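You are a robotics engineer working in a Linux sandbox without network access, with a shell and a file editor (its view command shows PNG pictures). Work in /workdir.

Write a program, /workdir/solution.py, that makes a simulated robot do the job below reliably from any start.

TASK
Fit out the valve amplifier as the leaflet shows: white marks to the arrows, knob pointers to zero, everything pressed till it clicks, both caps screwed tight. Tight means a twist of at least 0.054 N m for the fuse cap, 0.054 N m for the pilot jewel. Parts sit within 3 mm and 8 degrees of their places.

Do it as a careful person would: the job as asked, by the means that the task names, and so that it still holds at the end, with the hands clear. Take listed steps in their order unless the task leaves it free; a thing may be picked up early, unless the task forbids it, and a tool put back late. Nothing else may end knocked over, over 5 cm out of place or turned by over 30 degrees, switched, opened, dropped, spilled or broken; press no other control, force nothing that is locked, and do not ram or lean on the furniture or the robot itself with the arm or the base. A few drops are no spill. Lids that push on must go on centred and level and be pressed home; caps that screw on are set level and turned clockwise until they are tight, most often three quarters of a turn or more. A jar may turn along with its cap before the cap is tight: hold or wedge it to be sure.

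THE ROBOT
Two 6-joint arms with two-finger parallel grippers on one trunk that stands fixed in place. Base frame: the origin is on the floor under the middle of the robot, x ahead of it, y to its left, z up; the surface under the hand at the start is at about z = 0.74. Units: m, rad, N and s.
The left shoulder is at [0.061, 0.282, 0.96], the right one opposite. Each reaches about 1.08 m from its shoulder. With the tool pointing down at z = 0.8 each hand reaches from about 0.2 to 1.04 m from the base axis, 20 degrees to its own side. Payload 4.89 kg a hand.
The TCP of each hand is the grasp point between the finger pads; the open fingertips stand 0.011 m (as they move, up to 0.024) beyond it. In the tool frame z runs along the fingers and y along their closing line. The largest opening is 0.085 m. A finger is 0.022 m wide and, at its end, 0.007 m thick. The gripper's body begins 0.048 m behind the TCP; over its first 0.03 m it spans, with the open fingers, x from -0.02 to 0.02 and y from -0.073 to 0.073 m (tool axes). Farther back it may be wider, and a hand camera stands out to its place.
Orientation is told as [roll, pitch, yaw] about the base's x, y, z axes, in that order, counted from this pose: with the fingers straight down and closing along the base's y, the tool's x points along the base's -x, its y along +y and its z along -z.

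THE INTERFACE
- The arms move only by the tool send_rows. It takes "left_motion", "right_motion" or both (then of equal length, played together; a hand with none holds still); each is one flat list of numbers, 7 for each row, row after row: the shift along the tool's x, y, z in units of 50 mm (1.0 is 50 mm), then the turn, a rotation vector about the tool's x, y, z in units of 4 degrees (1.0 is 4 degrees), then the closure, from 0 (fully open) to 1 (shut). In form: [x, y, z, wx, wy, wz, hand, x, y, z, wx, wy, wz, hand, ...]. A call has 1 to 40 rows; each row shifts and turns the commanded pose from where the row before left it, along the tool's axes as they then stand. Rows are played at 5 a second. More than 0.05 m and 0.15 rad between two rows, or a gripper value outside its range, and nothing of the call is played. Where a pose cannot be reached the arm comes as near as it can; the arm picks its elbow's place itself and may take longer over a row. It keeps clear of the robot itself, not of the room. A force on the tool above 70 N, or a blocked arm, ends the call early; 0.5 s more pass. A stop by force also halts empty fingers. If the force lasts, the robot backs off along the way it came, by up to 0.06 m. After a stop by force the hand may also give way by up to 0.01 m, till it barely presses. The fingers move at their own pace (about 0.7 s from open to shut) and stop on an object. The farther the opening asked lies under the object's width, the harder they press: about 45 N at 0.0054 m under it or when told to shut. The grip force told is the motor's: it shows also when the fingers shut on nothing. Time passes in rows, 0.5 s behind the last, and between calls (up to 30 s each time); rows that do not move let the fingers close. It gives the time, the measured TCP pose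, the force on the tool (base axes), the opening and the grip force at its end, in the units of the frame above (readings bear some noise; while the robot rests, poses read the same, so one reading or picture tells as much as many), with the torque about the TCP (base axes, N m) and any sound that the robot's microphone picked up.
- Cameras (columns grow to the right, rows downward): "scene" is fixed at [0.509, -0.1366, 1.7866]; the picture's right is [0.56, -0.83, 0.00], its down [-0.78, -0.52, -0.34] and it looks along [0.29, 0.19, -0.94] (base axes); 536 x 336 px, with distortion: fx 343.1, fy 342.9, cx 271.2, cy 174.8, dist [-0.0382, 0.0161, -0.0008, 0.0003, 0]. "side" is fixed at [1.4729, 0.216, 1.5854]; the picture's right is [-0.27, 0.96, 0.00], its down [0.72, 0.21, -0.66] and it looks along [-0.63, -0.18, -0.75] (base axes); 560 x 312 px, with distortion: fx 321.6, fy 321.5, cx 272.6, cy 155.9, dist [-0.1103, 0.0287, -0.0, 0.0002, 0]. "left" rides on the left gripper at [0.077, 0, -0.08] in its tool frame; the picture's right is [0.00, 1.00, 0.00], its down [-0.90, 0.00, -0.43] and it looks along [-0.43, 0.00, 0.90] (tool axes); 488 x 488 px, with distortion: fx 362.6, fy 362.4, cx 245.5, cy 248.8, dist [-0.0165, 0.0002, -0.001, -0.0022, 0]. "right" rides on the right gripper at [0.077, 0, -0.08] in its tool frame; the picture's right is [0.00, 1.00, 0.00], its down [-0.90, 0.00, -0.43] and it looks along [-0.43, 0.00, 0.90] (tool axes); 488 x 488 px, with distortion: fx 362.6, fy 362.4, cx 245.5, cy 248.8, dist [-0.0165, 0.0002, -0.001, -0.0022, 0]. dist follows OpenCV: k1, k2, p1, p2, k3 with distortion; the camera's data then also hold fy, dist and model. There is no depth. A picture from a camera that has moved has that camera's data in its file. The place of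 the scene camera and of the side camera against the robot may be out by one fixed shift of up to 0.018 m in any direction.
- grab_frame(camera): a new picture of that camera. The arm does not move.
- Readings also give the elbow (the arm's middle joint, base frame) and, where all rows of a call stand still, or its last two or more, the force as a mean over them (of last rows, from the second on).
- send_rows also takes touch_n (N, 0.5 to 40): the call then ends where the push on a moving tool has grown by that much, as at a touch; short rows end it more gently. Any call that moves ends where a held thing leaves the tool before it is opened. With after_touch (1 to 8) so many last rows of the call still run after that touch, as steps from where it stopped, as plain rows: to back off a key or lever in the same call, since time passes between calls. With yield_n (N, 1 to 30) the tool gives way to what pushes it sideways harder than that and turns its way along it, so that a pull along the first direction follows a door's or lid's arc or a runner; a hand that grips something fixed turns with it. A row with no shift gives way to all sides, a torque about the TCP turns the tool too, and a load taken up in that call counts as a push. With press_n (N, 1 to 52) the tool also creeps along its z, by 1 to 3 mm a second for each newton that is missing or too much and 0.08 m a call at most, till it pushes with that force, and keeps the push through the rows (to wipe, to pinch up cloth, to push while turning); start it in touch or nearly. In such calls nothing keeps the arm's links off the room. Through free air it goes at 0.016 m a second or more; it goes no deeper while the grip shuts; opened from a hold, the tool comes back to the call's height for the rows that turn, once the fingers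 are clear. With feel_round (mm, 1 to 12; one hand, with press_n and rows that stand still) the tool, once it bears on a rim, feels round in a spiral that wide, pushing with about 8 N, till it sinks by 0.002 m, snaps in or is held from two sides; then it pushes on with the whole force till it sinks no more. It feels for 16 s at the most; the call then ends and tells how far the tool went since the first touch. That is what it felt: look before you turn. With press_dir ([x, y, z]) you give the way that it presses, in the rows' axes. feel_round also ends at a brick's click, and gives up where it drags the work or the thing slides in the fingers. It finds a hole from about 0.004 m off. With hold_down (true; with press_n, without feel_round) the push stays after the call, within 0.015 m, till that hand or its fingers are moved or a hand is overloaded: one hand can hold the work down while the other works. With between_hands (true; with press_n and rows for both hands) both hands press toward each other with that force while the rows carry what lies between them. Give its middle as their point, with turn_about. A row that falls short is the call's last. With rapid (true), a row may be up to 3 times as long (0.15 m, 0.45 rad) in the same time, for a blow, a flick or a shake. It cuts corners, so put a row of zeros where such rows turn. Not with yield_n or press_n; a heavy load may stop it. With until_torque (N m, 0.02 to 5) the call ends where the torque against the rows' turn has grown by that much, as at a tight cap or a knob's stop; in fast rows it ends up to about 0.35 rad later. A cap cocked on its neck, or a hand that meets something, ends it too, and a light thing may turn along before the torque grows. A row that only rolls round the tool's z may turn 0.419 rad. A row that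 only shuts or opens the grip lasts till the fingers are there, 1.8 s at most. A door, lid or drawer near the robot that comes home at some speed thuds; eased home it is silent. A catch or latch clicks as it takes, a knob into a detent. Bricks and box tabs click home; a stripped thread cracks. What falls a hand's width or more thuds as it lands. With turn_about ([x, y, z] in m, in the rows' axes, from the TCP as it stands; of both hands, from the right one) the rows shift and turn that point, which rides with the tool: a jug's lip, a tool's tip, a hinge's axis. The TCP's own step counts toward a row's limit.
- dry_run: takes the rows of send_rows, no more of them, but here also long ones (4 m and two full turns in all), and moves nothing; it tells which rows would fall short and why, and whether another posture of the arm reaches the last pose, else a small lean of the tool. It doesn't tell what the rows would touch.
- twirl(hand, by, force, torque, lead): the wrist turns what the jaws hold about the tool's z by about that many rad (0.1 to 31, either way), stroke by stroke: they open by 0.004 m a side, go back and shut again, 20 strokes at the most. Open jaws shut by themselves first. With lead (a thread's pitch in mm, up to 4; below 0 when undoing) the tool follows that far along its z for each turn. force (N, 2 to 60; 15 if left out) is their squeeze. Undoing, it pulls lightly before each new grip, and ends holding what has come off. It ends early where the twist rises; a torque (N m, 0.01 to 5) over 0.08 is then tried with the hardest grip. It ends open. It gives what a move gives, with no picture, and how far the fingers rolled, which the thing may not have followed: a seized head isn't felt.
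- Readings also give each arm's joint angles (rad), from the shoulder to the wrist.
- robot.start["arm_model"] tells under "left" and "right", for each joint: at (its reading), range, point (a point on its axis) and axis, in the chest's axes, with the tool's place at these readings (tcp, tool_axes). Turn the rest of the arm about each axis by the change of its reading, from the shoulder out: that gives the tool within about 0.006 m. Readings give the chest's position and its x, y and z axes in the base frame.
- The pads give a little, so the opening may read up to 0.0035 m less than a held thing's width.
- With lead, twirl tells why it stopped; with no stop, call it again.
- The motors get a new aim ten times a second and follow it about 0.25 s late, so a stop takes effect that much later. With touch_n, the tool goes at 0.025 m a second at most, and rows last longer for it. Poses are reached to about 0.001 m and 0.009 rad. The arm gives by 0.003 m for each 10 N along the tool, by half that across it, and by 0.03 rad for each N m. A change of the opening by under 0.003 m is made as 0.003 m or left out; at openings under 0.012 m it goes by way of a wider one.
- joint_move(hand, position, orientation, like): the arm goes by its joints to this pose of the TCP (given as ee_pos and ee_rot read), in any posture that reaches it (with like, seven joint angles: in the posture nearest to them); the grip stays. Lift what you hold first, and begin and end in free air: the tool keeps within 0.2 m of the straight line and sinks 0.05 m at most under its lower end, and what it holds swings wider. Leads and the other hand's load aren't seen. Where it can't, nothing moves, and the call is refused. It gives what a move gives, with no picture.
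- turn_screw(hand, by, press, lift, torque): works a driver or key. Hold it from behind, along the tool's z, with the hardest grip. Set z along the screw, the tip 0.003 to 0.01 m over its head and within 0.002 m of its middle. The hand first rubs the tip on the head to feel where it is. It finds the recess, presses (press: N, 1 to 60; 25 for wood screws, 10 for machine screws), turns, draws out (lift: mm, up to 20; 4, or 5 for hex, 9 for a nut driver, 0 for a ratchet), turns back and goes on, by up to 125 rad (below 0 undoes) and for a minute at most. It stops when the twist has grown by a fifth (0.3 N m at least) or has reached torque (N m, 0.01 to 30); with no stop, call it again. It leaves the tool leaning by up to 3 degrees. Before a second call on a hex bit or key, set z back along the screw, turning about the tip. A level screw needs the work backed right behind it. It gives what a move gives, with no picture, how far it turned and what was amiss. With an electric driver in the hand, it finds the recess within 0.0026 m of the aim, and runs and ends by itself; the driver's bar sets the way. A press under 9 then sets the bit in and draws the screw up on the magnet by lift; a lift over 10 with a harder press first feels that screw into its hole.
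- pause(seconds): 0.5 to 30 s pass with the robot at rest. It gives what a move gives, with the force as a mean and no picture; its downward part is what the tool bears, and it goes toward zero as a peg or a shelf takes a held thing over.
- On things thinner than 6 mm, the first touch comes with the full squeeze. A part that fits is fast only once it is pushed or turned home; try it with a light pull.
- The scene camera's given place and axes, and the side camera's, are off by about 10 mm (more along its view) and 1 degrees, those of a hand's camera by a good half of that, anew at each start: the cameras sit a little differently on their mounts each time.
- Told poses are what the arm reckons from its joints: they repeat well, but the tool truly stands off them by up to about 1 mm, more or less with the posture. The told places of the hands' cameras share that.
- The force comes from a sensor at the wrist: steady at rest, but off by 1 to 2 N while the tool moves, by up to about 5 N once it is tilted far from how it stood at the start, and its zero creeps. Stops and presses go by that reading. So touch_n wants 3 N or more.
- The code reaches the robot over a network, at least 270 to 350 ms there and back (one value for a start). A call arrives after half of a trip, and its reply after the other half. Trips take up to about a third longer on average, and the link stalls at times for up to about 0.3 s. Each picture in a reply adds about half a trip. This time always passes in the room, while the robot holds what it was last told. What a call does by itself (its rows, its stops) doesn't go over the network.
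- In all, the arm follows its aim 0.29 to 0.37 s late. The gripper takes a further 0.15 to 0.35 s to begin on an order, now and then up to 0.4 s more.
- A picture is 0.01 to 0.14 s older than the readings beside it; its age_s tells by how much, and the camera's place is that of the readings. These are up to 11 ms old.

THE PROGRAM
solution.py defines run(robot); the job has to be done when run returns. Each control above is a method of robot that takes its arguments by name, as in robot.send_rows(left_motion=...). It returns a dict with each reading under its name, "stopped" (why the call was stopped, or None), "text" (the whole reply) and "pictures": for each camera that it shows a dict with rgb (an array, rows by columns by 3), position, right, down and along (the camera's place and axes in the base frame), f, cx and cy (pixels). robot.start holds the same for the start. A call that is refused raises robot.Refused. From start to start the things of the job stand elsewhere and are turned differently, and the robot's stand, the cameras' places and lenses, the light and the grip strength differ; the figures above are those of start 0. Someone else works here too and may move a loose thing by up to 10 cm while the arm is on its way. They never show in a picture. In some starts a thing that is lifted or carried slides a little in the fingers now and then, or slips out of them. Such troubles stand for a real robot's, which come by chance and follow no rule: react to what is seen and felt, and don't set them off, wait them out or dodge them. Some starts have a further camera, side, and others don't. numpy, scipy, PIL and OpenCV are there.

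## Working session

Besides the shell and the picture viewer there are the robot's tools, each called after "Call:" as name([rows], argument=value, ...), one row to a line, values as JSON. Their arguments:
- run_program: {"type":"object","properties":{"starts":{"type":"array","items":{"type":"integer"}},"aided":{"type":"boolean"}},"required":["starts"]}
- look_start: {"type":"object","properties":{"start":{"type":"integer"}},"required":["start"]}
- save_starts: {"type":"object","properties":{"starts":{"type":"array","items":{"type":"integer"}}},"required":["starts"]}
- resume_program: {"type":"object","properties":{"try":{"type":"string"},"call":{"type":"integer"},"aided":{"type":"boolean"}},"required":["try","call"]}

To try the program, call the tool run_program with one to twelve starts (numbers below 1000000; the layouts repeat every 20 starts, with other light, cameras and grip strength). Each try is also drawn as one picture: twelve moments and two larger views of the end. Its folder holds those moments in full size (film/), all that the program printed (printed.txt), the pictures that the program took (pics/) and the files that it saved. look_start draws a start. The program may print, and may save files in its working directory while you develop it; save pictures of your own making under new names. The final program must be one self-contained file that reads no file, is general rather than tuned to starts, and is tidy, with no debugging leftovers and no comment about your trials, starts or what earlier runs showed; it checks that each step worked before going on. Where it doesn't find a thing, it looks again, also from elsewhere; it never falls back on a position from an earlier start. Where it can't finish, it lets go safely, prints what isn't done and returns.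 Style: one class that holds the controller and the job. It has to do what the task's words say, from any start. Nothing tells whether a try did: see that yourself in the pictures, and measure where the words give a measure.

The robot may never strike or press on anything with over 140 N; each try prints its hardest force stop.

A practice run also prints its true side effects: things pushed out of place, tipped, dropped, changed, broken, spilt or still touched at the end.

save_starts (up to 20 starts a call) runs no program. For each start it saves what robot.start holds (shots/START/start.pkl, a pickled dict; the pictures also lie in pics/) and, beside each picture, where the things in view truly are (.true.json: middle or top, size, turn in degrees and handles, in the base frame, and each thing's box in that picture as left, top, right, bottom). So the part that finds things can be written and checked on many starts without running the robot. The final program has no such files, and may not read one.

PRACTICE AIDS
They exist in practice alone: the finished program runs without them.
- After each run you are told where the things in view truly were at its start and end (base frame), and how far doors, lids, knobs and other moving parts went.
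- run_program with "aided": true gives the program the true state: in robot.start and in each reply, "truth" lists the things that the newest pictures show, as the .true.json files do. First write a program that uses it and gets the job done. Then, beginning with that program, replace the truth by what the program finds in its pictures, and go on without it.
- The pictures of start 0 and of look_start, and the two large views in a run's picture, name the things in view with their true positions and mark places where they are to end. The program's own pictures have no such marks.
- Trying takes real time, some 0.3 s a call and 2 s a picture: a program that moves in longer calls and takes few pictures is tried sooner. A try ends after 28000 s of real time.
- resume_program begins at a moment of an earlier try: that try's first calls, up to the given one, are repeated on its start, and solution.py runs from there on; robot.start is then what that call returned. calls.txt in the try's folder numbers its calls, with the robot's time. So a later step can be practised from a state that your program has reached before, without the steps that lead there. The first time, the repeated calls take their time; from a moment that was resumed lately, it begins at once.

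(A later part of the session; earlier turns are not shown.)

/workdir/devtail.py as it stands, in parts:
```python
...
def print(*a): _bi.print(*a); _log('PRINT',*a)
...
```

```bash
cd /workdir && cat > sl.sh <<'E'
#!/bin/bash
# short log
sed -E 's/stopped in row ([0-9]+) \((left|right) hand\): /STOP\1 /; s/the force on the tool changed by as much as was asked[^]]*/touch/; s/the (left|right) tool went since the first touch/went/; s/it sank and bears again, or is held from two sides/sank/; s/ +/ /g; s/\[ /[/g; s/send_//; s/press_n/pn/; s/feel_round/fr/; s/touch_n/tn/' | grep -v "^ [0-9]* look" | cut -c1-${1:-210}
E
chmod +x sl.sh; for s in 0 1 4; do echo == $s; awk '/^HOVER/{on=1} on' runs/014_start$s/log.txt | grep -v -E "^(HOVER|TAKE|CHECK)" | ./sl.sh 150| awk '/fr.: /{c=16} /^JM/{c=4} c-->0'; done
```

```text
== 0
 43 t=87 l 8 {'pn': 22, 'fr': 3} p=[916.8 -50.6 887.4] r=[0.5 -28.5 2.6] F=[0.3 1.3 1.7] Tz=-0.08 w=36.9 ['went: [0.0, 0.0, -0.0063]', 'heard: snap', 
 44 t=89 l 4 {'pn': 1} p=[916.8 -50.7 887.4] r=[0.5 -28.5 2.6] F=[0.3 1.8 0.3] Tz=-0.07 w=36.9 
INSPECT <power valve [917.5 -50.2 811.2] ax[-0.6 -0.5 100. ] m-170.8 s0.25> tool [35.8 -0.2 67.3] TRUE power valve d[-0.3 0.4 -1. ] mark -171.0 tilt 0
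 TRUE power valve d[-0.6 0.3 -1.1] mark -171.0 tilt 0
 47 t=92 l 1 p=[916.8 -50.6 887.4] r=[0.4 -28.5 0.6] F=[0.4 0.8 0.4] Tz=-0.05 w=36.9 
 48 t=93 l 1 p=[916.9 -50.6 887.4] r=[0.5 -28.4 -1.6] F=[0.1 1.4 0.1] Tz=-0.08 w=36.9 
 TRUE power valve d[-0.6 0.3 -0.1] mark -175.0 tilt 0
 50 t=94 l 1 p=[916.9 -50.5 887.4] r=[0.4 -28.5 -3.2] F=[0.5 0.7 0.7] Tz=-0.09 w=36.9 
 51 t=96 l 1 p=[917. -50.7 887.4] r=[0.5 -28.4 -5.3] F=[0.1 2. 0.2] Tz=-0.1 w=36.9 
 TRUE power valve d[-0.6 0.3 -0.1] mark -179.0 tilt 0
 53 t=97 l 1 p=[917. -50.5 887.4] r=[0.4 -28.4 -7.3] F=[0.6 0.6 -0.2] Tz=-0.06 w=36.9 
 54 t=99 l 1 p=[917. -50.5 887.4] r=[0.3 -28.4 -9.3] F=[0.3 0.6 -0.4] Tz=-0.05 w=36.9 
 TRUE power valve d[-0.6 0.3 -0.1] mark 177.0 tilt 0
 56 t=103 l 14 {'tn': 30} p=[917.6 -51. 908.3] r=[0.4 -28.4 -9.4] F=[0.6 1.1 -0.6] Tz=-0.09 w=36.9 ['heard: pop']
 TRUE power valve d[0.4 -0.7 19.9] mark 177.0 tilt 0
 58 t=105 l 1 p=[917.6 -51.1 909. ] r=[0.4 -28.4 -6.8] F=[0.2 1.3 -0.5] Tz=-0.09 w=36.9 
 62 t=113 l 8 {'pn': 22, 'fr': 3} p=[917.4 -50.6 887.5] r=[0.2 -28.6 -6.2] F=[0.3 1.1 1.1] Tz=-0.07 w=36.9 ['went: [-0.0001, 0.0002, -0.0083]', 'heard
 63 t=114 l 4 {'pn': 1} p=[917.4 -50.6 887.5] r=[0.1 -28.5 -6.2] F=[0. 1. 0.1] Tz=-0.09 w=36.9 
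INSPECT <power valve [918. -50.3 811.2] ax[-0.5 0.2 100. ] m-179.7 s0.32> tool [35.9 0.2 67.4] TRUE power valve d[-0.8 0.3 0.1] mark -180.0 tilt 0
RELEASE
 65 t=117 l 4 {'pn': 1} p=[917.4 -50.5 887.5] r=[0.1 -28.5 -6.1] F=[0.8 1.1 0.7] Tz=-0.1 w=36.9 
 66 t=118 l 1 p=[917.4 -50.5 887.5] r=[0.1 -28.5 -6.1] F=[0.7 1.3 0.4] Tz=-0.1 w=45.2 
 67 t=120 l 3 p=[917.7 -50.5 930.4] r=[0.1 -28.5 -6.1] F=[0.5 1.4 -0.1] Tz=-0.12 w=45.2 
 68 t=121 l 1 p=[917.9 -50.1 932.4] r=[0.1 -28.5 -6.1] F=[0.6 1.2 -0.2] Tz=-0.11 w=45.2 
 TRUE power valve d[-0.6 0.3 -0.1] mark -180.0 tilt 0
 70 t=123 l 1 p=[918.1 -50.2 947.3] r=[0.1 -28.5 -6.1] F=[0.2 1.1 -0.2] Tz=-0.08 w=45.2 
 71 t=126 l 8 p=[841.5 264.7 947.7] r=[-0.2 -15. -18.9] F=[-0.3 0.9 -0.5] Tz=-0.03 w=45.2 
 72 t=127 l 1 p=[841.4 264.6 946.5] r=[0. -14.9 -19. ] F=[0.5 0.4 -0.6] Tz=-0.02 w=45.2 
 73 t=129 l 3 p=[841. 263.8 855.5] r=[0. -14.9 -19. ] F=[0.1 0.8 -0.2] Tz=0.0 w=45.2 
 74 t=130 l 1 p=[841. 263.8 855.6] r=[0. -14.9 -19. ] F=[0.1 0.7 0.1] Tz=-0.01 w=48.1 
 76 t=132 l 1 p=[840.6 264.8 855.8] r=[0. -14.9 -19. ] F=[0.5 0.7 0.2] Tz=-0.02 w=48.1 
 77 t=135 l 4 {'tn': 6} p=[840.6 264.5 820.4] r=[0. -14.9 -19. ] F=[-0.2 0.7 0. ] Tz=0.01 w=48.1 
 88 t=152 l 8 {'pn': 22, 'fr': 3} p=[837.6 109.6 866.3] r=[-0.1 -15. -1.5] F=[0.2 1.2 1.2] Tz=0.0 w=34.1 ['went: [-0.0003, 0.0002, -0.0078]', 'heard: 
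 89 t=154 l 4 {'pn': 1} p=[837.6 109.7 866.3] r=[-0.1 -15. -1.5] F=[0. 1.1 -0.1] Tz=-0.01 w=34.1 
INSPECT <can [838.2 109.7 811.2] ax[-0.2 0.2 100. ] m-172.5 s0.28> tool [13.6 0.2 53.4] TRUE can capacitor d[-1.2 0.2 -1. ] mark -173.0 tilt 0
 TRUE can capacitor d[-0.6 0.3 -1.1] mark -173.0 tilt 0
 92 t=157 l 1 p=[837.6 109.6 866.3] r=[-0.1 -15. -3.6] F=[0.4 0.6 2.5] Tz=0.01 w=34.1 
 93 t=158 l 1 p=[837.5 109.6 866.3] r=[-0.1 -15.1 -5.2] F=[0.8 0.6 2.4] Tz=0.03 w=34.1 
 TRUE can capacitor d[-0.6 0.3 -1.1] mark -177.0 tilt 0
 95 t=160 l 1 p=[837.5 109.6 866.3] r=[-0.1 -15.1 -7.2] F=[0.8 0.4 2.6] Tz=0.02 w=34.1 
 96 t=161 l 1 p=[837.5 109.6 866.3] r=[-0.1 -15.1 -9.3] F=[0.5 0.5 2.3] Tz=0.02 w=34.1 
 TRUE can capacitor d[-0.6 0.3 -0.1] mark 179.0 tilt 0
 98 t=162 l 1 p=[837.4 109.6 866.3] r=[-0.1 -15.1 -11.3] F=[0.8 0.4 2.4] Tz=0.01 w=34.1 
 99 t=164 l 1 p=[837.4 109.6 866.3] r=[-0.2 -15.1 -13.4] F=[0.4 -0.1 2.8] Tz=0.03 w=34.1 
 TRUE can capacitor d[-0.6 0.3 -0.1] mark 175.0 tilt 0
 101 t=168 l 14 {'tn': 30} p=[838.4 109.7 885.7] r=[-0.1 -15.2 -13.5] F=[0.1 0.4 -1. ] Tz=-0.02 w=34.1 ['heard: pop']
 TRUE can capacitor d[0.4 0.3 18.9] mark 175.0 tilt 0
 103 t=170 l 1 p=[838.2 109.1 886.6] r=[0.2 -14.7 -9.1] F=[-0.1 0.8 -1.1] Tz=-0.03 w=34.1 
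 110 t=181 l 8 {'pn': 22, 'fr': 3} p=[837. 109.4 866.3] r=[-0.1 -15. -9.6] F=[-0.2 0.7 1.4] Tz=0.0 w=34.1 ['went: [0.0, -0.0001, -0.0081]', 'heard: sn
 111 t=183 l 4 {'pn': 1} p=[837. 109.4 866.3] r=[-0.1 -15. -9.6] F=[0.3 0.6 2.4] Tz=-0.01 w=34.1 
INSPECT <can [837.5 109.5 811.1] ax[-0.1 0.2 100. ] m179.3 s0.21> tool [13.8 0.3 53.5] TRUE can capacitor d[-0.5 0.4 -0.9] mark 179.0 tilt 0
RELEASE
 113 t=186 l 4 {'pn': 1} p=[837. 109.4 866.3] r=[-0.1 -15. -9.6] F=[0.3 0.6 0.1] Tz=0.0 w=34.1 
 114 t=187 l 1 p=[837. 109.4 866.3] r=[-0.1 -15. -9.6] F=[0.1 0.6 -0.1] Tz=-0.01 w=42.9 
 115 t=189 l 3 p=[836.9 109.7 901.8] r=[-0.1 -15. -9.5] F=[0.6 0.6 -0.5] Tz=-0.04 w=42.9 
 TRUE can capacitor d[-0.6 0.3 -1.1] mark 179.0 tilt 0
 117 t=192 l 6 p=[837.1 109.6 981.4] r=[-0.1 -15. -9.6] F=[0.2 0.9 -0.2] Tz=-0.03 w=42.9 
JM 170 -55 None
 118 t=196 l joint0 {'position': [np.float64(0.7), np.float64(0.3), np.float64(1.0)], 'orientation': [np.float64(0.0), np.float64(0.9599310885968815),
[-0.112, 0.311, 0.0, 2.159, 3.41, 1.335, 2.972]
 119 t=198 l 1 p=[700.3 300.5 990.1] r=[-0.2 55. 169.6] F=[1. 1.8 1. ] Tz=-0.23 w=42.9 
JM 0 30 [-0. 0.2 0. 1.9 2.7 1.6 -0. ]
 120 t=202 l joint0 {'position': [np.float64(0.7), np.float64(0.3), np.float64(1.0)], 'orientation': [np.float64(0.0), np.float64(-0.5235987755982987)
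[-0.03, 0.237, 0.0, 1.911, 2.672, 1.552, -0.023]
 121 t=203 l 1 p=[700.3 299.7 989.9] r=[0.2 -29.9 -0.1] F=[0.7 1.5 0.7] Tz=-0.09 w=42.9 
JM -170 -60 None
 122 t=208 l joint0 {'position': [np.float64(0.7), np.float64(0.3), np.float64(1.0)], 'orientation': [np.float64(0.0), np.float64(1.0471975511965979),
[0.051, 0.389, 0.0, 2.129, 3.553, 1.763, -3.026]
 123 t=209 l 1 p=[700. 300. 989.7] r=[0.3 60. -169.8] F=[0.9 1.9 0.6] Tz=-0.21 w=42.9 
JM 90 -60 [-0.3 0.5 0. 1.5 1.5 0.6 0.9]
 124 t=215 l joint0 {'position': [np.float64(0.7), np.float64(0.3), np.float64(1.0)], 'orientation': [np.float64(-1.1102230246251565e-16), np.float64(
[-0.347, 0.469, 0.0, 1.541, 1.473, 0.62, 0.939]
 125 t=216 l 1 p=[700. 299.7 989.9] r=[0. 60.1 89.8] F=[0.8 -1.8 0.1] Tz=-0.09 w=42.9 
JM 0 0 [-0. 0.4 0. 1.5 1.9 1.6 -0. ]
 126 t=218 l joint0 {'position': [np.float64(0.7), np.float64(0.3), np.float64(1.0)], 'orientation': [np.float64(0.0), np.float64(0.0), np.float64(0.0
[-0.023, 0.389, 0.0, 1.471, 1.861, 1.569, -0.024]
 127 t=220 l 1 p=[700.1 300. 989.9] r=[-0.1 -0.1 -0.1] F=[-0.1 0.2 -0.6] Tz=0.02 w=42.9 
== 1
 42 t=83 r 8 {'pn': 22, 'fr': 3} p=[768.8 60.2 831.5] r=[-0.1 -0.6 -0.8] F=[-1.2 0.3 1.8] Tz=-0.07 w=20.4 ['went: [-0.0004, 0.0, -0.0099]', 'heard: sn
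 43 t=84 r 4 {'pn': 1} p=[768.8 60.3 831.5] r=[-0.4 -0.5 -0.7] F=[-4. -2. 1.7] Tz=-0.04 w=20.8 
INSPECT <red knob [770. 60.1 800.6] ax[-0.9 0.5 100. ] m166.4 s0.23> tool [-0.9 0. 30.9] TRUE pilot bulb d[-11.9 204.9 -48.1] mark 150.0 tilt 0
 TRUE pilot bulb d[-11.7 205.4 -48.3] mark 150.0 tilt 0
 46 t=86 r 1 p=[768.7 60.2 831.4] r=[0. -0.5 -2.5] F=[-3.7 -2.2 3.2] Tz=0.01 w=20.4 
 47 t=88 r 1 p=[769. 60.2 831.4] r=[0. -0.5 -4.4] F=[-0.7 -0.4 2.7] Tz=0.19 w=20.4 
 TRUE pilot bulb d[-11.7 205.4 -48.3] mark 150.0 tilt 0
 49 t=89 r 1 p=[768.9 60.2 831.4] r=[0. -0.5 -6.2] F=[-0.4 -0.7 3.3] Tz=0.29 w=20.8 
 50 t=90 r 1 p=[768.9 60.2 831.3] r=[0. -0.5 -8.1] F=[-0.1 0.1 3.7] Tz=0.38 w=20.8 
 TRUE pilot bulb d[-11.7 205.4 -48.3] mark 150.0 tilt 0
 52 t=94 r 14 {'tn': 30} p=[769.6 60.4 850.4] r=[0. -0.5 -8.8] F=[-0.3 0.3 -0.4] Tz=-0.01 w=20.8 ['heard: pop']
 TRUE pilot bulb d[-11.7 205.4 -48.3] mark 150.0 tilt 0
 54 t=96 r 2 p=[769.5 60.2 851.4] r=[-0.2 0.1 -17.6] F=[-0.5 0. -0.1] Tz=0.0 w=20.8 
INSPECT <red knob [770.2 59.9 820.5] ax[0.2 0. 100. ] m156.5 s0.23> tool [-0.8 0.1 30.9] TRUE pilot bulb d[-12.3 205.1 -68. ] mark 150.0 tilt 0
 56 t=98 r 1 p=[769.4 60.3 851.3] r=[-0.3 0.1 -24.5] F=[-0.1 0.1 -0.1] Tz=-0.01 w=20.8 
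INSPECT <red knob [770.1 59.8 820.4] ax[0.3 0.2 100. ] m149.5 s0.18> tool [-0.9 -0. 30.9] TRUE pilot bulb d[-12.1 205.2 -67.9] mark 150.0 tilt 0
 60 t=108 r 8 {'pn': 22, 'fr': 3} p=[768.5 60.5 832.7] r=[0.3 -1.6 -24.6] F=[-0.4 -0.8 2.1] Tz=-0.01 w=20.8 ['went: [-0.0009, 0.0002, 0.0001]', 'STOP8
 61 t=111 r 8 {'pn': 22} p=[768.6 60.4 831.1] r=[-0.1 -1.6 -24.4] F=[-4.6 -3.2 21. ] Tz=0.08 w=20.8 ['heard: snap']
 62 t=112 r 4 {'pn': 1} p=[768.6 60.4 831.1] r=[-0.1 -1.5 -24.4] F=[-0.2 -0.1 0.6] Tz=0.09 w=20.8 
INSPECT <red knob [770.1 59.6 800.2] ax[-2.4 1.1 100. ] m149.1 s0.26> tool [-0.9 -0.1 30.9] TRUE pilot bulb d[-11.9 205.3 -47.7] mark 150.0 tilt 0
RELEASE
 64 t=115 r 4 {'pn': 1} p=[768.6 60.4 831.1] r=[-0.1 -1.5 -24.4] F=[-1. -0.5 2.6] Tz=0.09 w=20.8 
 65 t=116 r 1 p=[768.5 60.4 830. ] r=[-0.1 -1.5 -24.4] F=[-0.5 0.3 0.4] Tz=-0.02 w=29.2 
 66 t=118 r 3 p=[768.8 60.6 860.4] r=[-0.1 -1.5 -24.4] F=[-0.5 0.3 -0.3] Tz=-0.01 w=29.2 
 TRUE pilot bulb d[-11.7 205.4 -48.3] mark 150.0 tilt 0
 68 t=120 r 6 p=[768.3 60.4 940.7] r=[-0.1 -1.5 -24.4] F=[-0.4 0.3 -0.1] Tz=-0.01 w=29.2 
JM 170 -55 None
 69 t=125 r joint0 {'position': [np.float64(0.7), np.float64(-0.3), np.float64(1.0)], 'orientation': [np.float64(0.0), np.float64(0.9599310885968815),
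[0.045, 0.346, 0.0, 1.588, -0.26, -1.749, 0.126]
 70 t=126 r 1 p=[700.5 -299.5 990.6] r=[0.2 54.9 170.2] F=[-1.5 2.5 3.8] Tz=-0.34 w=29.2 
JM 0 30 [-0. 0.2 0. 1.9 2.7 1.6 -0. ]
 71 t=131 r joint0 {'position': [np.float64(0.7), np.float64(-0.3), np.float64(1.0)], 'orientation': [np.float64(0.0), np.float64(-0.5235987755982987)
[-0.026, 0.239, 0.0, 1.906, 2.667, 1.557, -0.021]
 72 t=132 r 1 p=[700. -299.2 990.3] r=[0.1 -29.9 -0.2] F=[-0.6 1.2 2.2] Tz=-0.14 w=29.2 
JM -170 -60 None
 73 t=137 r joint0 {'position': [np.float64(0.7), np.float64(-0.3), np.float64(1.0)], 'orientation': [np.float64(0.0), np.float64(1.0471975511965979),
[-0.119, 0.354, 0.0, 2.185, 3.569, 1.316, 2.995]
 74 t=138 r 1 p=[700.1 -299.7 989.9] r=[-0.3 60. -170.2] F=[-1.5 1.1 4.5] Tz=-0.24 w=29.2 
JM 90 -60 [0.3 0.6 0. 1.3 1.5 2.6 -1. ]
 75 t=144 r joint0 {'position': [np.float64(0.7), np.float64(-0.3), np.float64(1.0)], 'orientation': [np.float64(-1.1102230246251565e-16), np.float64(
[0.29, 0.63, 0.0, 1.3, 1.477, 2.548, -1.037]
 76 t=145 r 1 p=[700. -299.1 990. ] r=[-0.3 59.9 89.7] F=[0.5 3.2 1.7] Tz=-0.13 w=29.2 
JM 0 0 [-0. 0.4 0. 1.5 1.9 1.6 -0. ]
 77 t=147 r joint0 {'position': [np.float64(0.7), np.float64(-0.3), np.float64(1.0)], 'orientation': [np.float64(0.0), np.float64(0.0), np.float64(0.0
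[-0.019, 0.391, 0.0, 1.466, 1.857, 1.574, -0.019]
 78 t=148 r 1 p=[700.5 -299.2 990.4] r=[0. 0.1 0.1] F=[-0.3 0.4 0.5] Tz=0.0 w=29.2 
== 4
 40 t=83 r 8 {'pn': 22, 'fr': 3} p=[837.2 50.1 871.7] r=[-0.5 -12.4 -2.1] F=[0.3 -0.4 1. ] Tz=0.02 w=28.0 ['went: [0.0001, -0.0001, -0.0077]', 'heard:
 41 t=85 r 4 {'pn': 1} p=[837.2 50.1 871.7] r=[-0.5 -12.4 -2.1] F=[0.6 -0.1 2.2] Tz=0.02 w=28.0 
INSPECT <preamp valve [837.5 49.7 812.1] ax[-0.5 0.4 100. ] m-172.0 s0.29> tool [12.5 0.1 58.3] TRUE preamp valve d[-0.4 0.2 -1.3] mark -172.0 tilt 0
 TRUE preamp valve d[-0.6 0.2 -1.9] mark -172.0 tilt 0
 44 t=87 r 1 p=[837.2 50.3 871.8] r=[-0.7 -12.3 -4. ] F=[0.4 -0.1 2.3] Tz=0.01 w=28.0 
 45 t=89 r 1 p=[837.2 50.3 871.8] r=[-0.7 -12.4 -5.9] F=[0.1 -0.5 2.1] Tz=0.03 w=28.0 
 TRUE preamp valve d[-0.6 0.2 -1.9] mark -176.0 tilt 0
 47 t=90 r 1 p=[837.1 50.3 871.8] r=[-0.6 -12.4 -8. ] F=[0.5 -0.8 2.1] Tz=0.03 w=28.0 
 48 t=92 r 1 p=[837.1 50.3 871.8] r=[-0.6 -12.5 -10. ] F=[0.8 -0.5 2.6] Tz=0.02 w=28.0 
 TRUE preamp valve d[-0.6 0.2 -1.9] mark -180.0 tilt 0
 50 t=93 r 1 p=[837.3 50.2 871.7] r=[-0.6 -12.3 -12.2] F=[-1.3 0. 2.9] Tz=0.02 w=28.0 
 51 t=94 r 1 p=[837.2 50.2 871.8] r=[-0.6 -12.3 -14. ] F=[0.7 -0.2 2.7] Tz=0.05 w=28.0 
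 TRUE preamp valve d[-0.6 0.2 -1.9] mark 176.0 tilt 0
 53 t=99 r 14 {'tn': 30} p=[837.8 50. 891. ] r=[-0.6 -12.3 -14. ] F=[-0.1 0.1 -1. ] Tz=-0.01 w=28.0 ['heard: pop']
 TRUE preamp valve d[-0.6 0.2 17.1] mark 176.0 tilt 0
 55 t=101 r 1 p=[837.8 49.9 892.4] r=[-0.6 -12.3 -10.4] F=[0.2 0. -0.6] Tz=0.01 w=28.0 
 60 t=110 r 8 {'pn': 22, 'fr': 3} p=[837.2 49.7 871.5] r=[-0.3 -12.1 -10.4] F=[0.1 -0.4 1.2] Tz=0.0 w=28.0 ['went: [0.0, 0.0002, -0.0063]', 'heard: sn
 61 t=112 r 4 {'pn': 1} p=[837.4 49.7 871.6] r=[-0.3 -11.9 -10.4] F=[0. -0.1 -0.1] Tz=0.01 w=28.0 
INSPECT <preamp valve [837.4 49.7 812.2] ax[0.4 -0.1 100. ] m179.3 s0.32> tool [12.3 0.3 58.2] TRUE preamp valve d[-0.5 0.3 -1.4] mark -180.0 tilt 0
RELEASE
 63 t=115 r 4 {'pn': 1} p=[837.3 49.7 871.6] r=[-0.3 -11.9 -10.4] F=[0.7 0.1 2.3] Tz=0.0 w=28.0 
 64 t=116 r 1 p=[837.3 49.7 870.7] r=[-0.3 -11.9 -10.4] F=[-0.1 0.1 0.1] Tz=0.01 w=36.7 
 65 t=118 r 3 p=[837.7 49.7 908.4] r=[-0.3 -11.9 -10.4] F=[0.2 0. -0.5] Tz=-0.01 w=36.7 
 66 t=119 r 1 p=[837.4 49.5 909.9] r=[-0.3 -11.9 -10.4] F=[0.4 0.2 -0.2] Tz=-0.02 w=36.7 
 TRUE preamp valve d[-0.6 0.2 -1.9] mark -180.0 tilt 0
 68 t=121 r 1 p=[837.3 49.4 924.6] r=[-0.3 -11.9 -10.4] F=[0.1 0.2 -0.8] Tz=0.02 w=36.7 
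 69 t=123 r 7 p=[840.4 -225.2 925.5] r=[0.1 -15.1 0.1] F=[0.5 -0.1 -0.5] Tz=0.01 w=36.7 
 70 t=125 r 2 p=[840.3 -225. 868.7] r=[-0.1 -15.1 0.1] F=[0. -0.5 -0.3] Tz=0.05 w=36.7 
 71 t=126 r 1 p=[840.5 -225.3 867.4] r=[-0.1 -15.1 0.1] F=[0.3 0.1 -0.4] Tz=0.01 w=36.7 
 72 t=128 r 1 p=[840.5 -225.3 867.4] r=[-0.1 -15.1 0.1] F=[0.3 0.1 -0.4] Tz=0.01 w=50.8 
 74 t=129 r 1 p=[840.5 -225.3 867.4] r=[-0.1 -15.1 0.1] F=[0.4 0. -0.4] Tz=0.02 w=50.8 
 75 t=132 r 4 {'tn': 6} p=[840.4 -225.5 830.6] r=[-0.1 -15.1 0.1] F=[0.1 0.2 -0.2] Tz=0.01 w=50.8 
 84 t=159 r 8 {'pn': 22, 'fr': 3} p=[835.7 48.1 878.9] r=[1.5 -17.7 -1.4] F=[4.5 4.5 -0.6] Tz=-0.07 w=36.4 ['went: [-0.0027, -0.0014, -0.0014]', 'hear
 85 t=161 r 4 {'pn': 1} p=[835.7 48.1 878.9] r=[1.5 -17.7 -1.4] F=[2. 4.6 1.8] Tz=-0.07 w=36.4 
INSPECT <shield [840. 50.2 798.1] ax[-4.6 -2.6 99.9] m- s0.31> tool [20.5 0.2 78.3] TRUE valve shield d[-2. -0.1 -1.2] mark 179.0 tilt 2
 TRUE valve shield d[-1.6 -0.8 -2.3] mark 179.0 tilt 2
 88 t=166 r 14 {'tn': 30} p=[834.6 46.9 898.4] r=[2. -17.8 -1.6] F=[0.5 0.3 -0.8] Tz=-0.01 w=36.4 ['heard: pop']
 TRUE valve shield d[-2.6 -1.8 16.7] mark 179.0 tilt 2
 90 t=168 r 2 p=[795.6 46.2 965.2] r=[2. -17.7 -1.6] F=[0.2 -0.2 -0.9] Tz=0.03 w=36.4 
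 91 t=169 r 1 p=[797.1 48. 966.3] r=[1.4 -18.1 -1.4] F=[0.6 -0.3 -1. ] Tz=0.01 w=36.4 
 92 t=170 r 1 p=[797.1 49.8 965.8] r=[-0.2 -15.3 0. ] F=[0.4 -0.1 -0.8] Tz=0.01 w=36.4 
 93 t=172 r 1 p=[836.8 49.4 967.1] r=[-0.1 -15.3 0. ] F=[0.2 0. -0.5] Tz=0.01 w=36.4 
 94 t=173 r 1 p=[837.1 50.4 965.4] r=[-0.1 -15.4 0. ] F=[0.4 0. -0.9] Tz=0.0 w=36.4 
INSPECT <shield [838.1 50.2 884.5] ax[-0.5 -0. 100. ] m- s0.47> tool [20.5 -0. 78.2] TRUE valve shield d[-0.9 -0.2 -1.6] mark -180.0 tilt 1
 96 t=175 r 1 p=[837.1 50.4 965.5] r=[-0.1 -15.4 0. ] F=[0.4 -0.3 -0.6] Tz=0.03 w=36.4 
 97 t=176 r 36 {'tn': 3} p=[837.1 50.1 961.6] r=[-0.1 -15.3 0. ] F=[0. -0.2 0.3] Tz=0.02 w=36.4 ['STOP4 touch]
 98 t=194 r 8 {'pn': 22, 'fr': 3} p=[838. 49.8 960.3] r=[-0.3 -14.9 1.2] F=[-0.7 0.3 8.4] Tz=-0.01 w=36.4 ['went: [0.0013, -0.0005, -0.001]']
 99 t=196 r 4 {'pn': 1} p=[838.2 49.6 960.7] r=[-0.4 -15.2 0.2] F=[0.3 0. 0.3] Tz=0.04 w=36.4 
 100 t=197 r 2 p=[839.1 49. 974.8] r=[-0.4 -15.2 0.2] F=[0. 0.2 -0.6] Tz=-0.02 w=36.4 
 101 t=198 r 1 p=[838. 49.2 975.9] r=[-0.4 -15.2 0.2] F=[0.1 0. -0.9] Tz=0.02 w=36.4 
 102 t=200 r 1 p=[836.8 50.4 966.9] r=[0.1 -15.4 0.1] F=[0.2 -0.1 -0.2] Tz=0.02 w=36.4 
INSPECT <shield [837.8 50.6 886. ] ax[-0.5 -0.4 100. ] m- s0.46> tool [20.6 -0. 78.3] TRUE valve shield d[-0.6 -0.4 -1.1] mark -180.0 tilt 0
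 104 t=201 r 1 p=[836.7 50.3 966.7] r=[0.1 -15.3 0.1] F=[0.4 0.1 0.1] Tz=0.02 w=36.4 
 105 t=203 r 36 {'tn': 3} p=[836.5 50.2 960.6] r=[0.1 -15.3 0.1] F=[0.3 -0.1 0.1] Tz=0.03 w=36.4 ['STOP5 touch]
 106 t=221 r 8 {'pn': 22, 'fr': 3} p=[834.8 50.4 959.1] r=[0.2 -14.9 1.2] F=[-0.9 -1.3 6.2] Tz=0.02 w=36.4 ['went: [-0.0011, 0.0003, -0.0017]']
 107 t=223 r 4 {'pn': 1} p=[834.9 50.1 959.3] r=[0.1 -15. 0. ] F=[-0.3 -0.2 1.9] Tz=0.0 w=36.4 
 108 t=224 r 2 p=[835.2 50.2 972.9] r=[0.1 -15.1 0. ] F=[0.3 0.1 -0.5] Tz=-0.03 w=36.4 
 109 t=225 r 1 p=[834.5 50.3 974.7] r=[0.1 -15.2 0. ] F=[0.2 0.1 -0.4] Tz=-0.02 w=36.4 
 110 t=226 r 1 p=[837. 50.6 966.5] r=[0.1 -15.1 0. ] F=[0.4 0. -0.4] Tz=0.03 w=36.4 
INSPECT <shield [837.5 50.8 885.5] ax[0. -0.4 100. ] m- s0.48> tool [20.7 0.1 78.3] TRUE valve shield d[-0.5 0.4 -0.6] mark -180.0 tilt 0
 112 t=228 r 1 p=[837. 50.6 966.5] r=[0.1 -15.1 0. ] F=[0.5 0. -0.5] Tz=0.02 w=36.4 
 113 t=230 r 36 {'tn': 3} p=[837.1 50.3 960. ] r=[0. -15.1 0. ] F=[0. -1. 0.7] Tz=0.04 w=36.4 ['STOP5 touch]
 114 t=252 r 8 {'pn': 22, 'fr': 4} p=[835.1 48.7 880.4] r=[1.3 -17.7 -2.3] F=[0.3 -0.9 1. ] Tz=0.03 w=36.4 ['went: [-0.0016, -0.0018, -0.0795]']
 115 t=255 r 8 {'pn': 22} p=[836. 48.3 878.9] r=[1.2 -17.5 -2.7] F=[-1.4 -2.1 21.6] Tz=0.03 w=36.4 ['heard: snap']
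 116 t=256 r 4 {'pn': 1} p=[836.2 48.4 878.9] r=[1.1 -17.4 -2.7] F=[1.1 0. 2.1] Tz=0.02 w=36.4 
INSPECT <shield [840.1 49.9 798. ] ax[-4.1 -1.8 99.9] m- s0.32> tool [20.6 0.2 78.3] TRUE valve shield d[-2.3 -0.1 -1.1] mark 178.0 tilt 1
RELEASE
 118 t=259 r 4 {'pn': 1} p=[836.2 48.4 878.9] r=[1.1 -17.4 -2.7] F=[1.2 0.1 -0.2] Tz=0.04 w=36.4 
 119 t=261 r 1 p=[836. 48.4 878.5] r=[1.6 -17.5 -2.9] F=[0.2 -0.2 -0.9] Tz=0.04 w=44.8 
 120 t=263 r 3 p=[835.5 48.6 915.9] r=[1.7 -17.5 -2.9] F=[0.2 0.2 -0.7] Tz=-0.01 w=44.8 
 121 t=264 r 1 p=[835.6 48.5 916.1] r=[0.8 -17.3 -2.6] F=[0.6 -0.2 -0.6] Tz=0.0 w=44.8 
 TRUE valve shield d[-0.6 0.2 -2.3] mark 178.0 tilt 0
 123 t=266 r 6 p=[836.4 48.4 995.7] r=[0.8 -17.3 -2.6] F=[0.2 -0.2 -1. ] Tz=0.01 w=44.8 
JM 170 -55 None
 124 t=272 r joint0 {'position': [np.float64(0.7), np.float64(-0.3), np.float64(1.0)], 'orientation': [np.float64(0.0), np.float64(0.9599310885968815)
[0.045, 0.344, 0.0, 2.108, 3.4, 1.751, -3.011]
 125 t=273 r 1 p=[699.4 -300.1 989.8] r=[-0.2 54.9 169.7] F=[1.6 0.1 -2.7] Tz=-0.01 w=44.8 
JM 0 30 [-0. 0.2 0. 1.9 2.7 1.6 -0. ]
 126 t=277 r joint0 {'position': [np.float64(0.7), np.float64(-0.3), np.float64(1.0)], 'orientation': [np.float64(0.0), np.float64(-0.5235987755982987
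[-0.026, 0.237, 0.0, 1.911, 2.676, 1.559, -0.024]
 127 t=278 r 1 p=[700. -300.3 989.8] r=[-0.1 -30.2 0.1] F=[1.1 -0.1 -1.3] Tz=0.03 w=44.8 
JM -170 -60 None
 128 t=283 r joint0 {'position': [np.float64(0.7), np.float64(-0.3), np.float64(1.0)], 'orientation': [np.float64(0.0), np.float64(1.0471975511965979)
[-0.119, 0.354, 0.0, 2.185, 3.569, 1.314, 2.99]
 129 t=284 r 1 p=[700.3 -300. 990.1] r=[0.2 60.1 -169.6] F=[1.7 -0.5 -2.9] Tz=0.14 w=44.8 
JM 90 -60 [0.3 0.6 0. 1.3 1.5 2.6 -1. ]
 130 t=290 r joint0 {'position': [np.float64(0.7), np.float64(-0.3), np.float64(1.0)], 'orientation': [np.float64(-1.1102230246251565e-16), np.float64
[0.288, 0.63, 0.0, 1.302, 1.477, 2.55, -1.035]
 131 t=291 r 1 p=[700.1 -299.8 990.5] r=[-0.4 60. 89.6] F=[1.7 1.5 -1.8] Tz=-0.26 w=44.8 
JM 0 0 [-0. 0.4 0. 1.5 1.9 1.6 -0. ]
 132 t=294 r joint0 {'position': [np.float64(0.7), np.float64(-0.3), np.float64(1.0)], 'orientation': [np.float64(0.0), np.float64(0.0), np.float64(0.
[-0.023, 0.389, 0.0, 1.468, 1.855, 1.571, -0.021]
 133 t=295 r 1 p=[700. -300.2 990.1] r=[0.1 0.2 0. ] F=[0. -0.4 0.5] Tz=-0.03 w=44.8 
```

```bash
cd /workdir && awk '/twirl/{on=1} /^RELEASE|^TAKE|^JM/{on=0} on' runs/014_start5/log.txt | ./sl.sh 170 | sed -E 's/p=\[[^]]*\]//' 
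```

```text
 70 t=156 l twirl0 {'by': 8, 'force': 15, 'torque': 0.04, 'lead': 1.5}  r=[0.5 -0.3 -98.2] F=[0. 0. 0.7] Tz=-0.01 w=32.5 ['fingers rolled: 7.994', 'stro
 71 t=182 l twirl0 {'by': 8, 'force': 15, 'torque': 0.04, 'lead': 1.5}  r=[0.4 -0.5 -104.5] F=[-0.1 0. 0.5] Tz=-0.01 w=33.3 ['fingers rolled: 3.456',
 TRUE pilot jewel d[-1.5 -0.8 -2.4] mark -164.0 tilt 0
 73 t=186 l 14  r=[-0.1 -0.1 -0.1] F=[0.2 0.5 0.3] Tz=-0.02 w=33.3 
 74 t=188 l pause0 {'seconds': 1}  r=[-0.2 -0.1 -0.1] F=[0. 0.1 0.4] Tz=-0.02 w=33.3 
 75 t=190 l pause0 {'seconds': 1}  r=[-0.2 -0.1 -0.1] F=[0.2 0.5 0.6] Tz=-0.02 w=33.3 
 76 t=192 l 1  r=[-0.1 -0.1 -0.1] F=[0. 0.8 0.4] Tz=-0.01 w=22.4 
 77 t=194 l pause0 {'seconds': 1}  r=[-0.1 -0.1 -0.1] F=[-0.1 0.6 0.5] Tz=0.0 w=22.4 
 78 t=195 l 1  r=[-0.2 -0.1 -0.5] F=[0. 0.4 0.3] Tz=0.05 w=22.4 
 79 t=196 l 1  r=[-0.2 -0.1 -0.9] F=[-0.1 0.3 0.1] Tz=0.06 w=22.4 
 80 t=197 l 1  r=[-0.2 -0.1 -1.9] F=[0. 0. 0.2] Tz=0.05 w=22.4 
 81 t=198 l 1  r=[-0.2 -0.1 -2.3] F=[-0.1 0.2 0.2] Tz=0.06 w=22.4 
 82 t=200 l 1  r=[-0.2 -0.1 -2.9] F=[0.1 0. 0.7] Tz=0.06 w=22.4 
 83 t=201 l 1  r=[-0.2 -0.1 -3.3] F=[0.1 0.2 0.4] Tz=0.07 w=22.4 
 84 t=202 l 1  r=[-0.2 -0.1 -4.3] F=[-0.1 0.3 0.5] Tz=0.06 w=22.4 
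 85 t=203 l 1  r=[-0.2 -0.1 -4.6] F=[-0.4 0. 0.5] Tz=0.07 w=22.4 
 86 t=205 l 1  r=[-0.2 -0.1 -5.2] F=[-0.1 -0.1 0.4] Tz=0.07 w=22.4 
 87 t=206 l 1  r=[-0.2 -0.1 -5.9] F=[0.1 0.1 0.4] Tz=0.07 w=22.4 
 88 t=207 l 1  r=[-0.2 -0.1 -6.3] F=[0.2 -0.1 0.1] Tz=0.07 w=22.4 
 89 t=208 l 1  r=[-0.2 -0.1 -7.2] F=[-0.1 0.1 0.4] Tz=0.07 w=22.4 
 90 t=210 l 1  r=[-0.2 -0.1 -7.5] F=[0. -0.3 0.8] Tz=0.07 w=22.4 
 91 t=211 l 1  r=[-0.2 -0.1 -8.4] F=[-0.2 0.2 0.1] Tz=0.09 w=22.4 
 92 t=212 l 1  r=[-0.2 -0.1 -8.8] F=[-0.3 0.1 0.2] Tz=0.08 w=22.4 
 93 t=213 l 1  r=[-0.2 -0.1 -9.4] F=[-0.3 0. 0.5] Tz=0.09 w=22.4 
 94 t=214 l 1  r=[-0.2 -0.1 -10. ] F=[-0.1 0.1 0.3] Tz=0.09 w=22.4 
 95 t=216 l 1  r=[-0.2 -0.1 -10.5] F=[-0.1 0.1 0.1] Tz=0.09 w=22.4 
 96 t=217 l 1  r=[-0.2 -0.1 -11.4] F=[-0.1 0.2 0.2] Tz=0.09 w=22.4 
 97 t=218 l 1  r=[-0.2 -0.1 -11.7] F=[-0.2 -0.2 0.4] Tz=0.09 w=22.4 
 98 t=219 l 1  r=[-0.2 -0.1 -12.6] F=[0.1 0.1 0.4] Tz=0.1 w=22.4 
 99 t=221 l 1  r=[-0.2 -0.1 -13. ] F=[-0.1 -0.2 0.3] Tz=0.1 w=22.4 
 100 t=222 l pause0 {'seconds': 1}  r=[-0.2 -0.1 -13. ] F=[-0.5 -0.4 0.5] Tz=0.08 w=22.4 
 TRUE pilot jewel d[-1.5 -0.8 -2.4] mark -177.0 tilt 0
 102 t=225 l 1  r=[-0.2 -0.1 -13.2] F=[-0.1 0.1 0.3] Tz=0.0 w=29.1 
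 103 t=227 l pause0 {'seconds': 1}  r=[-0.2 -0.1 -13.2] F=[0. -0.3 0.3] Tz=-0.01 w=29.1 
 TRUE pilot jewel d[-1.5 -0.8 -2.4] mark -177.0 tilt 0
 105 t=229 l 3  r=[-0.2 -0.1 -13.2] F=[-0.3 -0.2 -0.1] Tz=-0.01 w=29.1 
 145 t=330 l twirl0 {'by': 8, 'force': 15, 'torque': 0.04, 'lead': 1.5}  r=[0.9 0.3 -98.1] F=[-0.1 -0.3 0.3] Tz=-0.01 w=28.3 ['fingers rolled: 7.994'
 146 t=365 l twirl0 {'by': 8, 'force': 15, 'torque': 0.04, 'lead': 1.5}  r=[0.1 -1. 0.6] F=[-0.5 -0.1 0.3] Tz=-0.01 w=28.3 ['fingers rolled: 4.555', 
 TRUE fuse cap d[-1.6 -0.8 -2.1] mark -180.0 tilt 0
 148 t=366 l 1  r=[-0.2 0. 0.1] F=[-0.5 0. 0.3] Tz=0.0 w=28.3 
 149 t=368 l pause0 {'seconds': 1}  r=[-0.2 0. 0.1] F=[-0.5 0. 0.2] Tz=0.0 w=28.3 
 150 t=370 l pause0 {'seconds': 1}  r=[-0.2 0. 0.1] F=[-0.4 0. 0. ] Tz=0.0 w=28.3 
 151 t=372 l 1  r=[-0.2 0. 0.1] F=[-0.1 0.2 0.4] Tz=0.01 w=18.7 
 152 t=374 l pause0 {'seconds': 1}  r=[-0.2 0. 0.1] F=[-0.9 0.1 0.2] Tz=-0.02 w=18.7 
 153 t=375 l 1  r=[-0.1 0. -0.4] F=[-0.5 -0.2 -0.1] Tz=0.0 w=18.7 
 154 t=376 l 1  r=[-0.1 -0.1 -0.8] F=[-0.9 0.2 0.5] Tz=0.03 w=18.7 
 155 t=377 l 1  r=[-0.1 -0.1 -1.5] F=[-0.4 -0.1 0.3] Tz=0.05 w=18.7 
 156 t=379 l 1  r=[0. -0.1 -2.2] F=[-0.6 0.2 0.4] Tz=0.06 w=18.7 
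 157 t=380 l 1  r=[0. -0.1 -2.5] F=[-0.9 0. 0.3] Tz=0.06 w=18.7 
 158 t=381 l 1  r=[0. -0.1 -3.5] F=[-0.8 0.2 0.3] Tz=0.07 w=18.7 
 159 t=382 l 1  r=[0. -0.1 -3.9] F=[-0.7 0.3 0.3] Tz=0.05 w=18.7 
 160 t=384 l 1  r=[0. -0.1 -4.5] F=[-0.3 0.1 0.1] Tz=0.07 w=18.7 
 161 t=385 l 1  r=[0. -0.1 -4.9] F=[-0.8 0. 0.5] Tz=0.06 w=18.7 
 162 t=386 l 1  r=[0. -0.1 -5.8] F=[-0.3 0.1 0.2] Tz=0.02 w=18.7 
 163 t=387 l 1  r=[0. -0.1 -6.3] F=[-0.5 0.1 0.5] Tz=0.0 w=18.7 
 164 t=388 l 1  r=[0. -0.1 -6.8] F=[-0.5 0.1 0.8] Tz=0.04 w=18.7 
 165 t=390 l 1  r=[0. -0.1 -7.8] F=[-0.2 0. 0.5] Tz=0.03 w=18.7 
 166 t=391 l 1  r=[0. -0.1 -8.2] F=[-0.8 0. 0.6] Tz=0.07 w=18.7 
 167 t=392 l 1  r=[0. 0. -8.6] F=[-0.4 -0.2 0.6] Tz=0.06 w=18.5 
 168 t=394 l 1  r=[0. -0.1 -9.2] F=[0. -0.2 0.7] Tz=0.07 w=18.5 
 169 t=395 l 1  r=[0.1 -0.2 -9.9] F=[-0.7 -0.1 0.7] Tz=0.07 w=18.5 
 170 t=396 l 1  r=[0.1 -0.1 -10.3] F=[-0.4 -0.2 0.6] Tz=0.07 w=18.5 
 171 t=397 l 1  r=[0.1 -0.1 -11.3] F=[-0.2 0.1 0.6] Tz=0.1 w=18.5 
 172 t=398 l 1  r=[0.1 -0.1 -11.6] F=[-0.5 0.2 0.3] Tz=0.09 w=18.5 
 173 t=400 l 1  r=[0.1 -0.1 -12.5] F=[-0.4 -0.1 0.5] Tz=0.1 w=18.5 
 174 t=401 l 1  r=[0.1 -0.1 -12.8] F=[-0.2 0.2 0.3] Tz=0.1 w=18.5 
 175 t=403 l pause0 {'seconds': 1}  r=[0.1 -0.1 -12.8] F=[-0.5 0.2 0.1] Tz=0.1 w=18.5 
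 TRUE fuse cap d[-1.6 -0.8 -2.1] mark 170.0 tilt 0
 177 t=405 l 1  r=[0.1 -0.1 -13.3] F=[-0.3 -0.1 0.4] Tz=0.0 w=27.3 
 178 t=407 l pause0 {'seconds': 1}  r=[0.1 -0.1 -13.3] F=[-0.2 0. 0.4] Tz=0.0 w=27.3 
 TRUE fuse cap d[-1.6 -0.8 -2.1] mark 170.0 tilt 0
 180 t=409 l 3  r=[0.1 -0.1 -13.3] F=[-0.2 -0.2 0. ] Tz=0.0 w=27.3 
 181 t=411 l 6  r=[0.1 -0.1 -13.3] F=[-0.1 0. -0.2] Tz=-0.01 w=27.3 
```

```bash
cd /workdir && cat > ft.py <<'E'
import re,collections,numpy as np,sys,glob
res=collections.defaultdict(list)
for f in sorted(glob.glob(f'/workdir/runs/{sys.argv[1]}_start*/log.txt')):
    L=open(f).read().split('\n'); z=None
    for i,l in enumerate(L):
        if l.startswith('FIT'): k=l[4:].split(' (')[0]
        m=re.match(r'HOVER <.+? \[(.+?)\]',l)
        if m: seat=float(m[1].split()[2])
        p=re.search(r' p=\[(.+?)\]',l)
        if p: pz=float(p[1].split()[2])
        m=re.match(r'INSPECT <.+? \[(.+?)\]',l)
        if m: off=pz-float(m[1].split()[2])
        if "'touch_n': 3}" in l: res[k].append(round(pz-off-seat))
for k,r in res.items(): print(k,sorted(collections.Counter(r).items()))
E
python ft.py 013; grep -h -c "feel_round" runs/013_start*/log.txt | xargs; grep -h "first touch" runs/013_start*/log.txt | grep -E "0\.005[0-9]," | head -0; for s in 20 21 22 24 25 26 27 28 29 30 31; do awk -v a="rectifier" -v n=1 '/^FIT/{if(index($0,a))c++; on=(index($0,a)&&c==n)} on' runs/013_start$s/log.txt | grep -E "first touch" | ./sl.sh; done
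```

```text
power valve [(8, 1), (9, 3), (10, 16), (11, 2)]
rectifier [(10, 10), (11, 1)]
input transformer [(2, 4), (10, 3), (11, 2), (12, 2)]
can [(10, 7), (11, 8), (12, 7)]
preamp valve [(8, 2), (9, 12), (10, 14), (11, 5)]
shield [(-1, 1), (0, 13), (1, 1), (2, 1), (3, 1), (6, 2), (7, 2), (10, 3), (11, 4), (12, 1), (24, 1), (30, 3)]
bulb [(1, 3), (6, 1), (7, 4), (8, 3)]
fuse [(-1, 5), (0, 4), (1, 1), (14, 1)]
jewel [(2, 1), (3, 6), (5, 4)]
fuse cap [(1, 4), (2, 7)]
red knob [(0, 1), (1, 2), (8, 2), (9, 6)]
cream knob [(0, 3), (1, 4), (8, 2), (9, 9), (10, 2), (11, 1)]
black knob [(0, 1), (1, 2), (4, 1), (8, 3), (9, 1), (10, 1), (11, 2)]
20 20 20 0 20 20 20 20 20 20 19 20
 121 t=225 l 8 {'pn': 22, 'fr': 3} p=[915.8 79.9 879.2] r=[-3.8 -28.5 -6.3] F=[-1.4 0.5 0.6] Tz=0.05 w=41.3 ['went: [-0.0009, 0.0058, -0.0019]', 'STOP8 sank']
 128 t=229 l 8 {'pn': 22, 'fr': 3} p=[917.4 73.7 875.3] r=[0.3 -28.9 -11.2] F=[1.3 1.2 0.6] Tz=-0.15 w=40.5 ['went: [0.0013, -0.0002, -0.0092]', 'heard: snap', 'STOP8 sank']
 116 t=213 l 8 {'pn': 22, 'fr': 3} p=[917.7 74. 875.5] r=[-0.1 -28.3 -11.1] F=[-2.7 -0.5 2.3] Tz=0.1 w=41.2 ['went: [0.0008, -0.0003, -0.0081]', 'heard: snap', 'STOP8 sank']
 131 t=238 l 8 {'pn': 22, 'fr': 3} p=[916.6 74.5 875.8] r=[-0.1 -29.6 -12.9] F=[2.7 -0.7 0.4] Tz=0.01 w=40.6 ['went: [0.0011, -0.0004, -0.0086]', 'heard: snap', 'STOP8 sank']
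 113 t=233 l 8 {'pn': 22, 'fr': 3} p=[915.1 74.1 879.5] r=[1. -28.5 -13.3] F=[4.1 1.6 7.6] Tz=-0.02 w=40.8 ['went: [-0.002, -0.0003, -0.0023]']
 119 t=222 l 8 {'pn': 22, 'fr': 3} p=[916.4 73.4 878. ] r=[0.6 -28.4 -12. ] F=[-0.9 1.3 2.6] Tz=-0.02 w=40.7 ['went: [0.0005, -0.0002, -0.0062]', 'heard: snap', 'STOP8 sank']
 122 t=225 l 8 {'pn': 22, 'fr': 3} p=[917.8 74.6 876.2] r=[0.3 -28.4 -11.6] F=[-0.8 -0.9 2.5] Tz=0.12 w=40.3 ['went: [-0.0001, 0.0, -0.0077]', 'heard: snap', 'STOP8 sank']
 124 t=235 l 8 {'pn': 22, 'fr': 3} p=[916.5 74.8 876.4] r=[-0.1 -28.8 -10.9] F=[-0.7 -0.5 2.2] Tz=0.01 w=41.2 ['went: [0.0007, 0.0, -0.0098]', 'heard: snap', 'STOP8 sank']
 125 t=229 l 8 {'pn': 22, 'fr': 3} p=[916.2 74.3 876.3] r=[-0.1 -28.1 -11.8] F=[0.4 1.7 2.6] Tz=-0.11 w=41.1 ['went: [0.0003, 0.0, -0.0093]', 'heard: snap', 'STOP8 sank']
 117 t=220 l 8 {'pn': 22, 'fr': 3} p=[916.7 74.3 876.3] r=[0. -28.4 -11.5] F=[-1.2 -1.1 2. ] Tz=0.09 w=40.8 ['went: [0.0006, 0.0, -0.0079]', 'heard: snap', 'STOP8 sank']
 126 t=238 l 8 {'pn': 22, 'fr': 3} p=[916. 75.2 874.4] r=[0. -29.5 -14.9] F=[0.9 0. 1.8] Tz=-0.03 w=40.8 ['went: [0.001, -0.0005, -0.008]', 'heard: snap', 'STOP8 sank']
```

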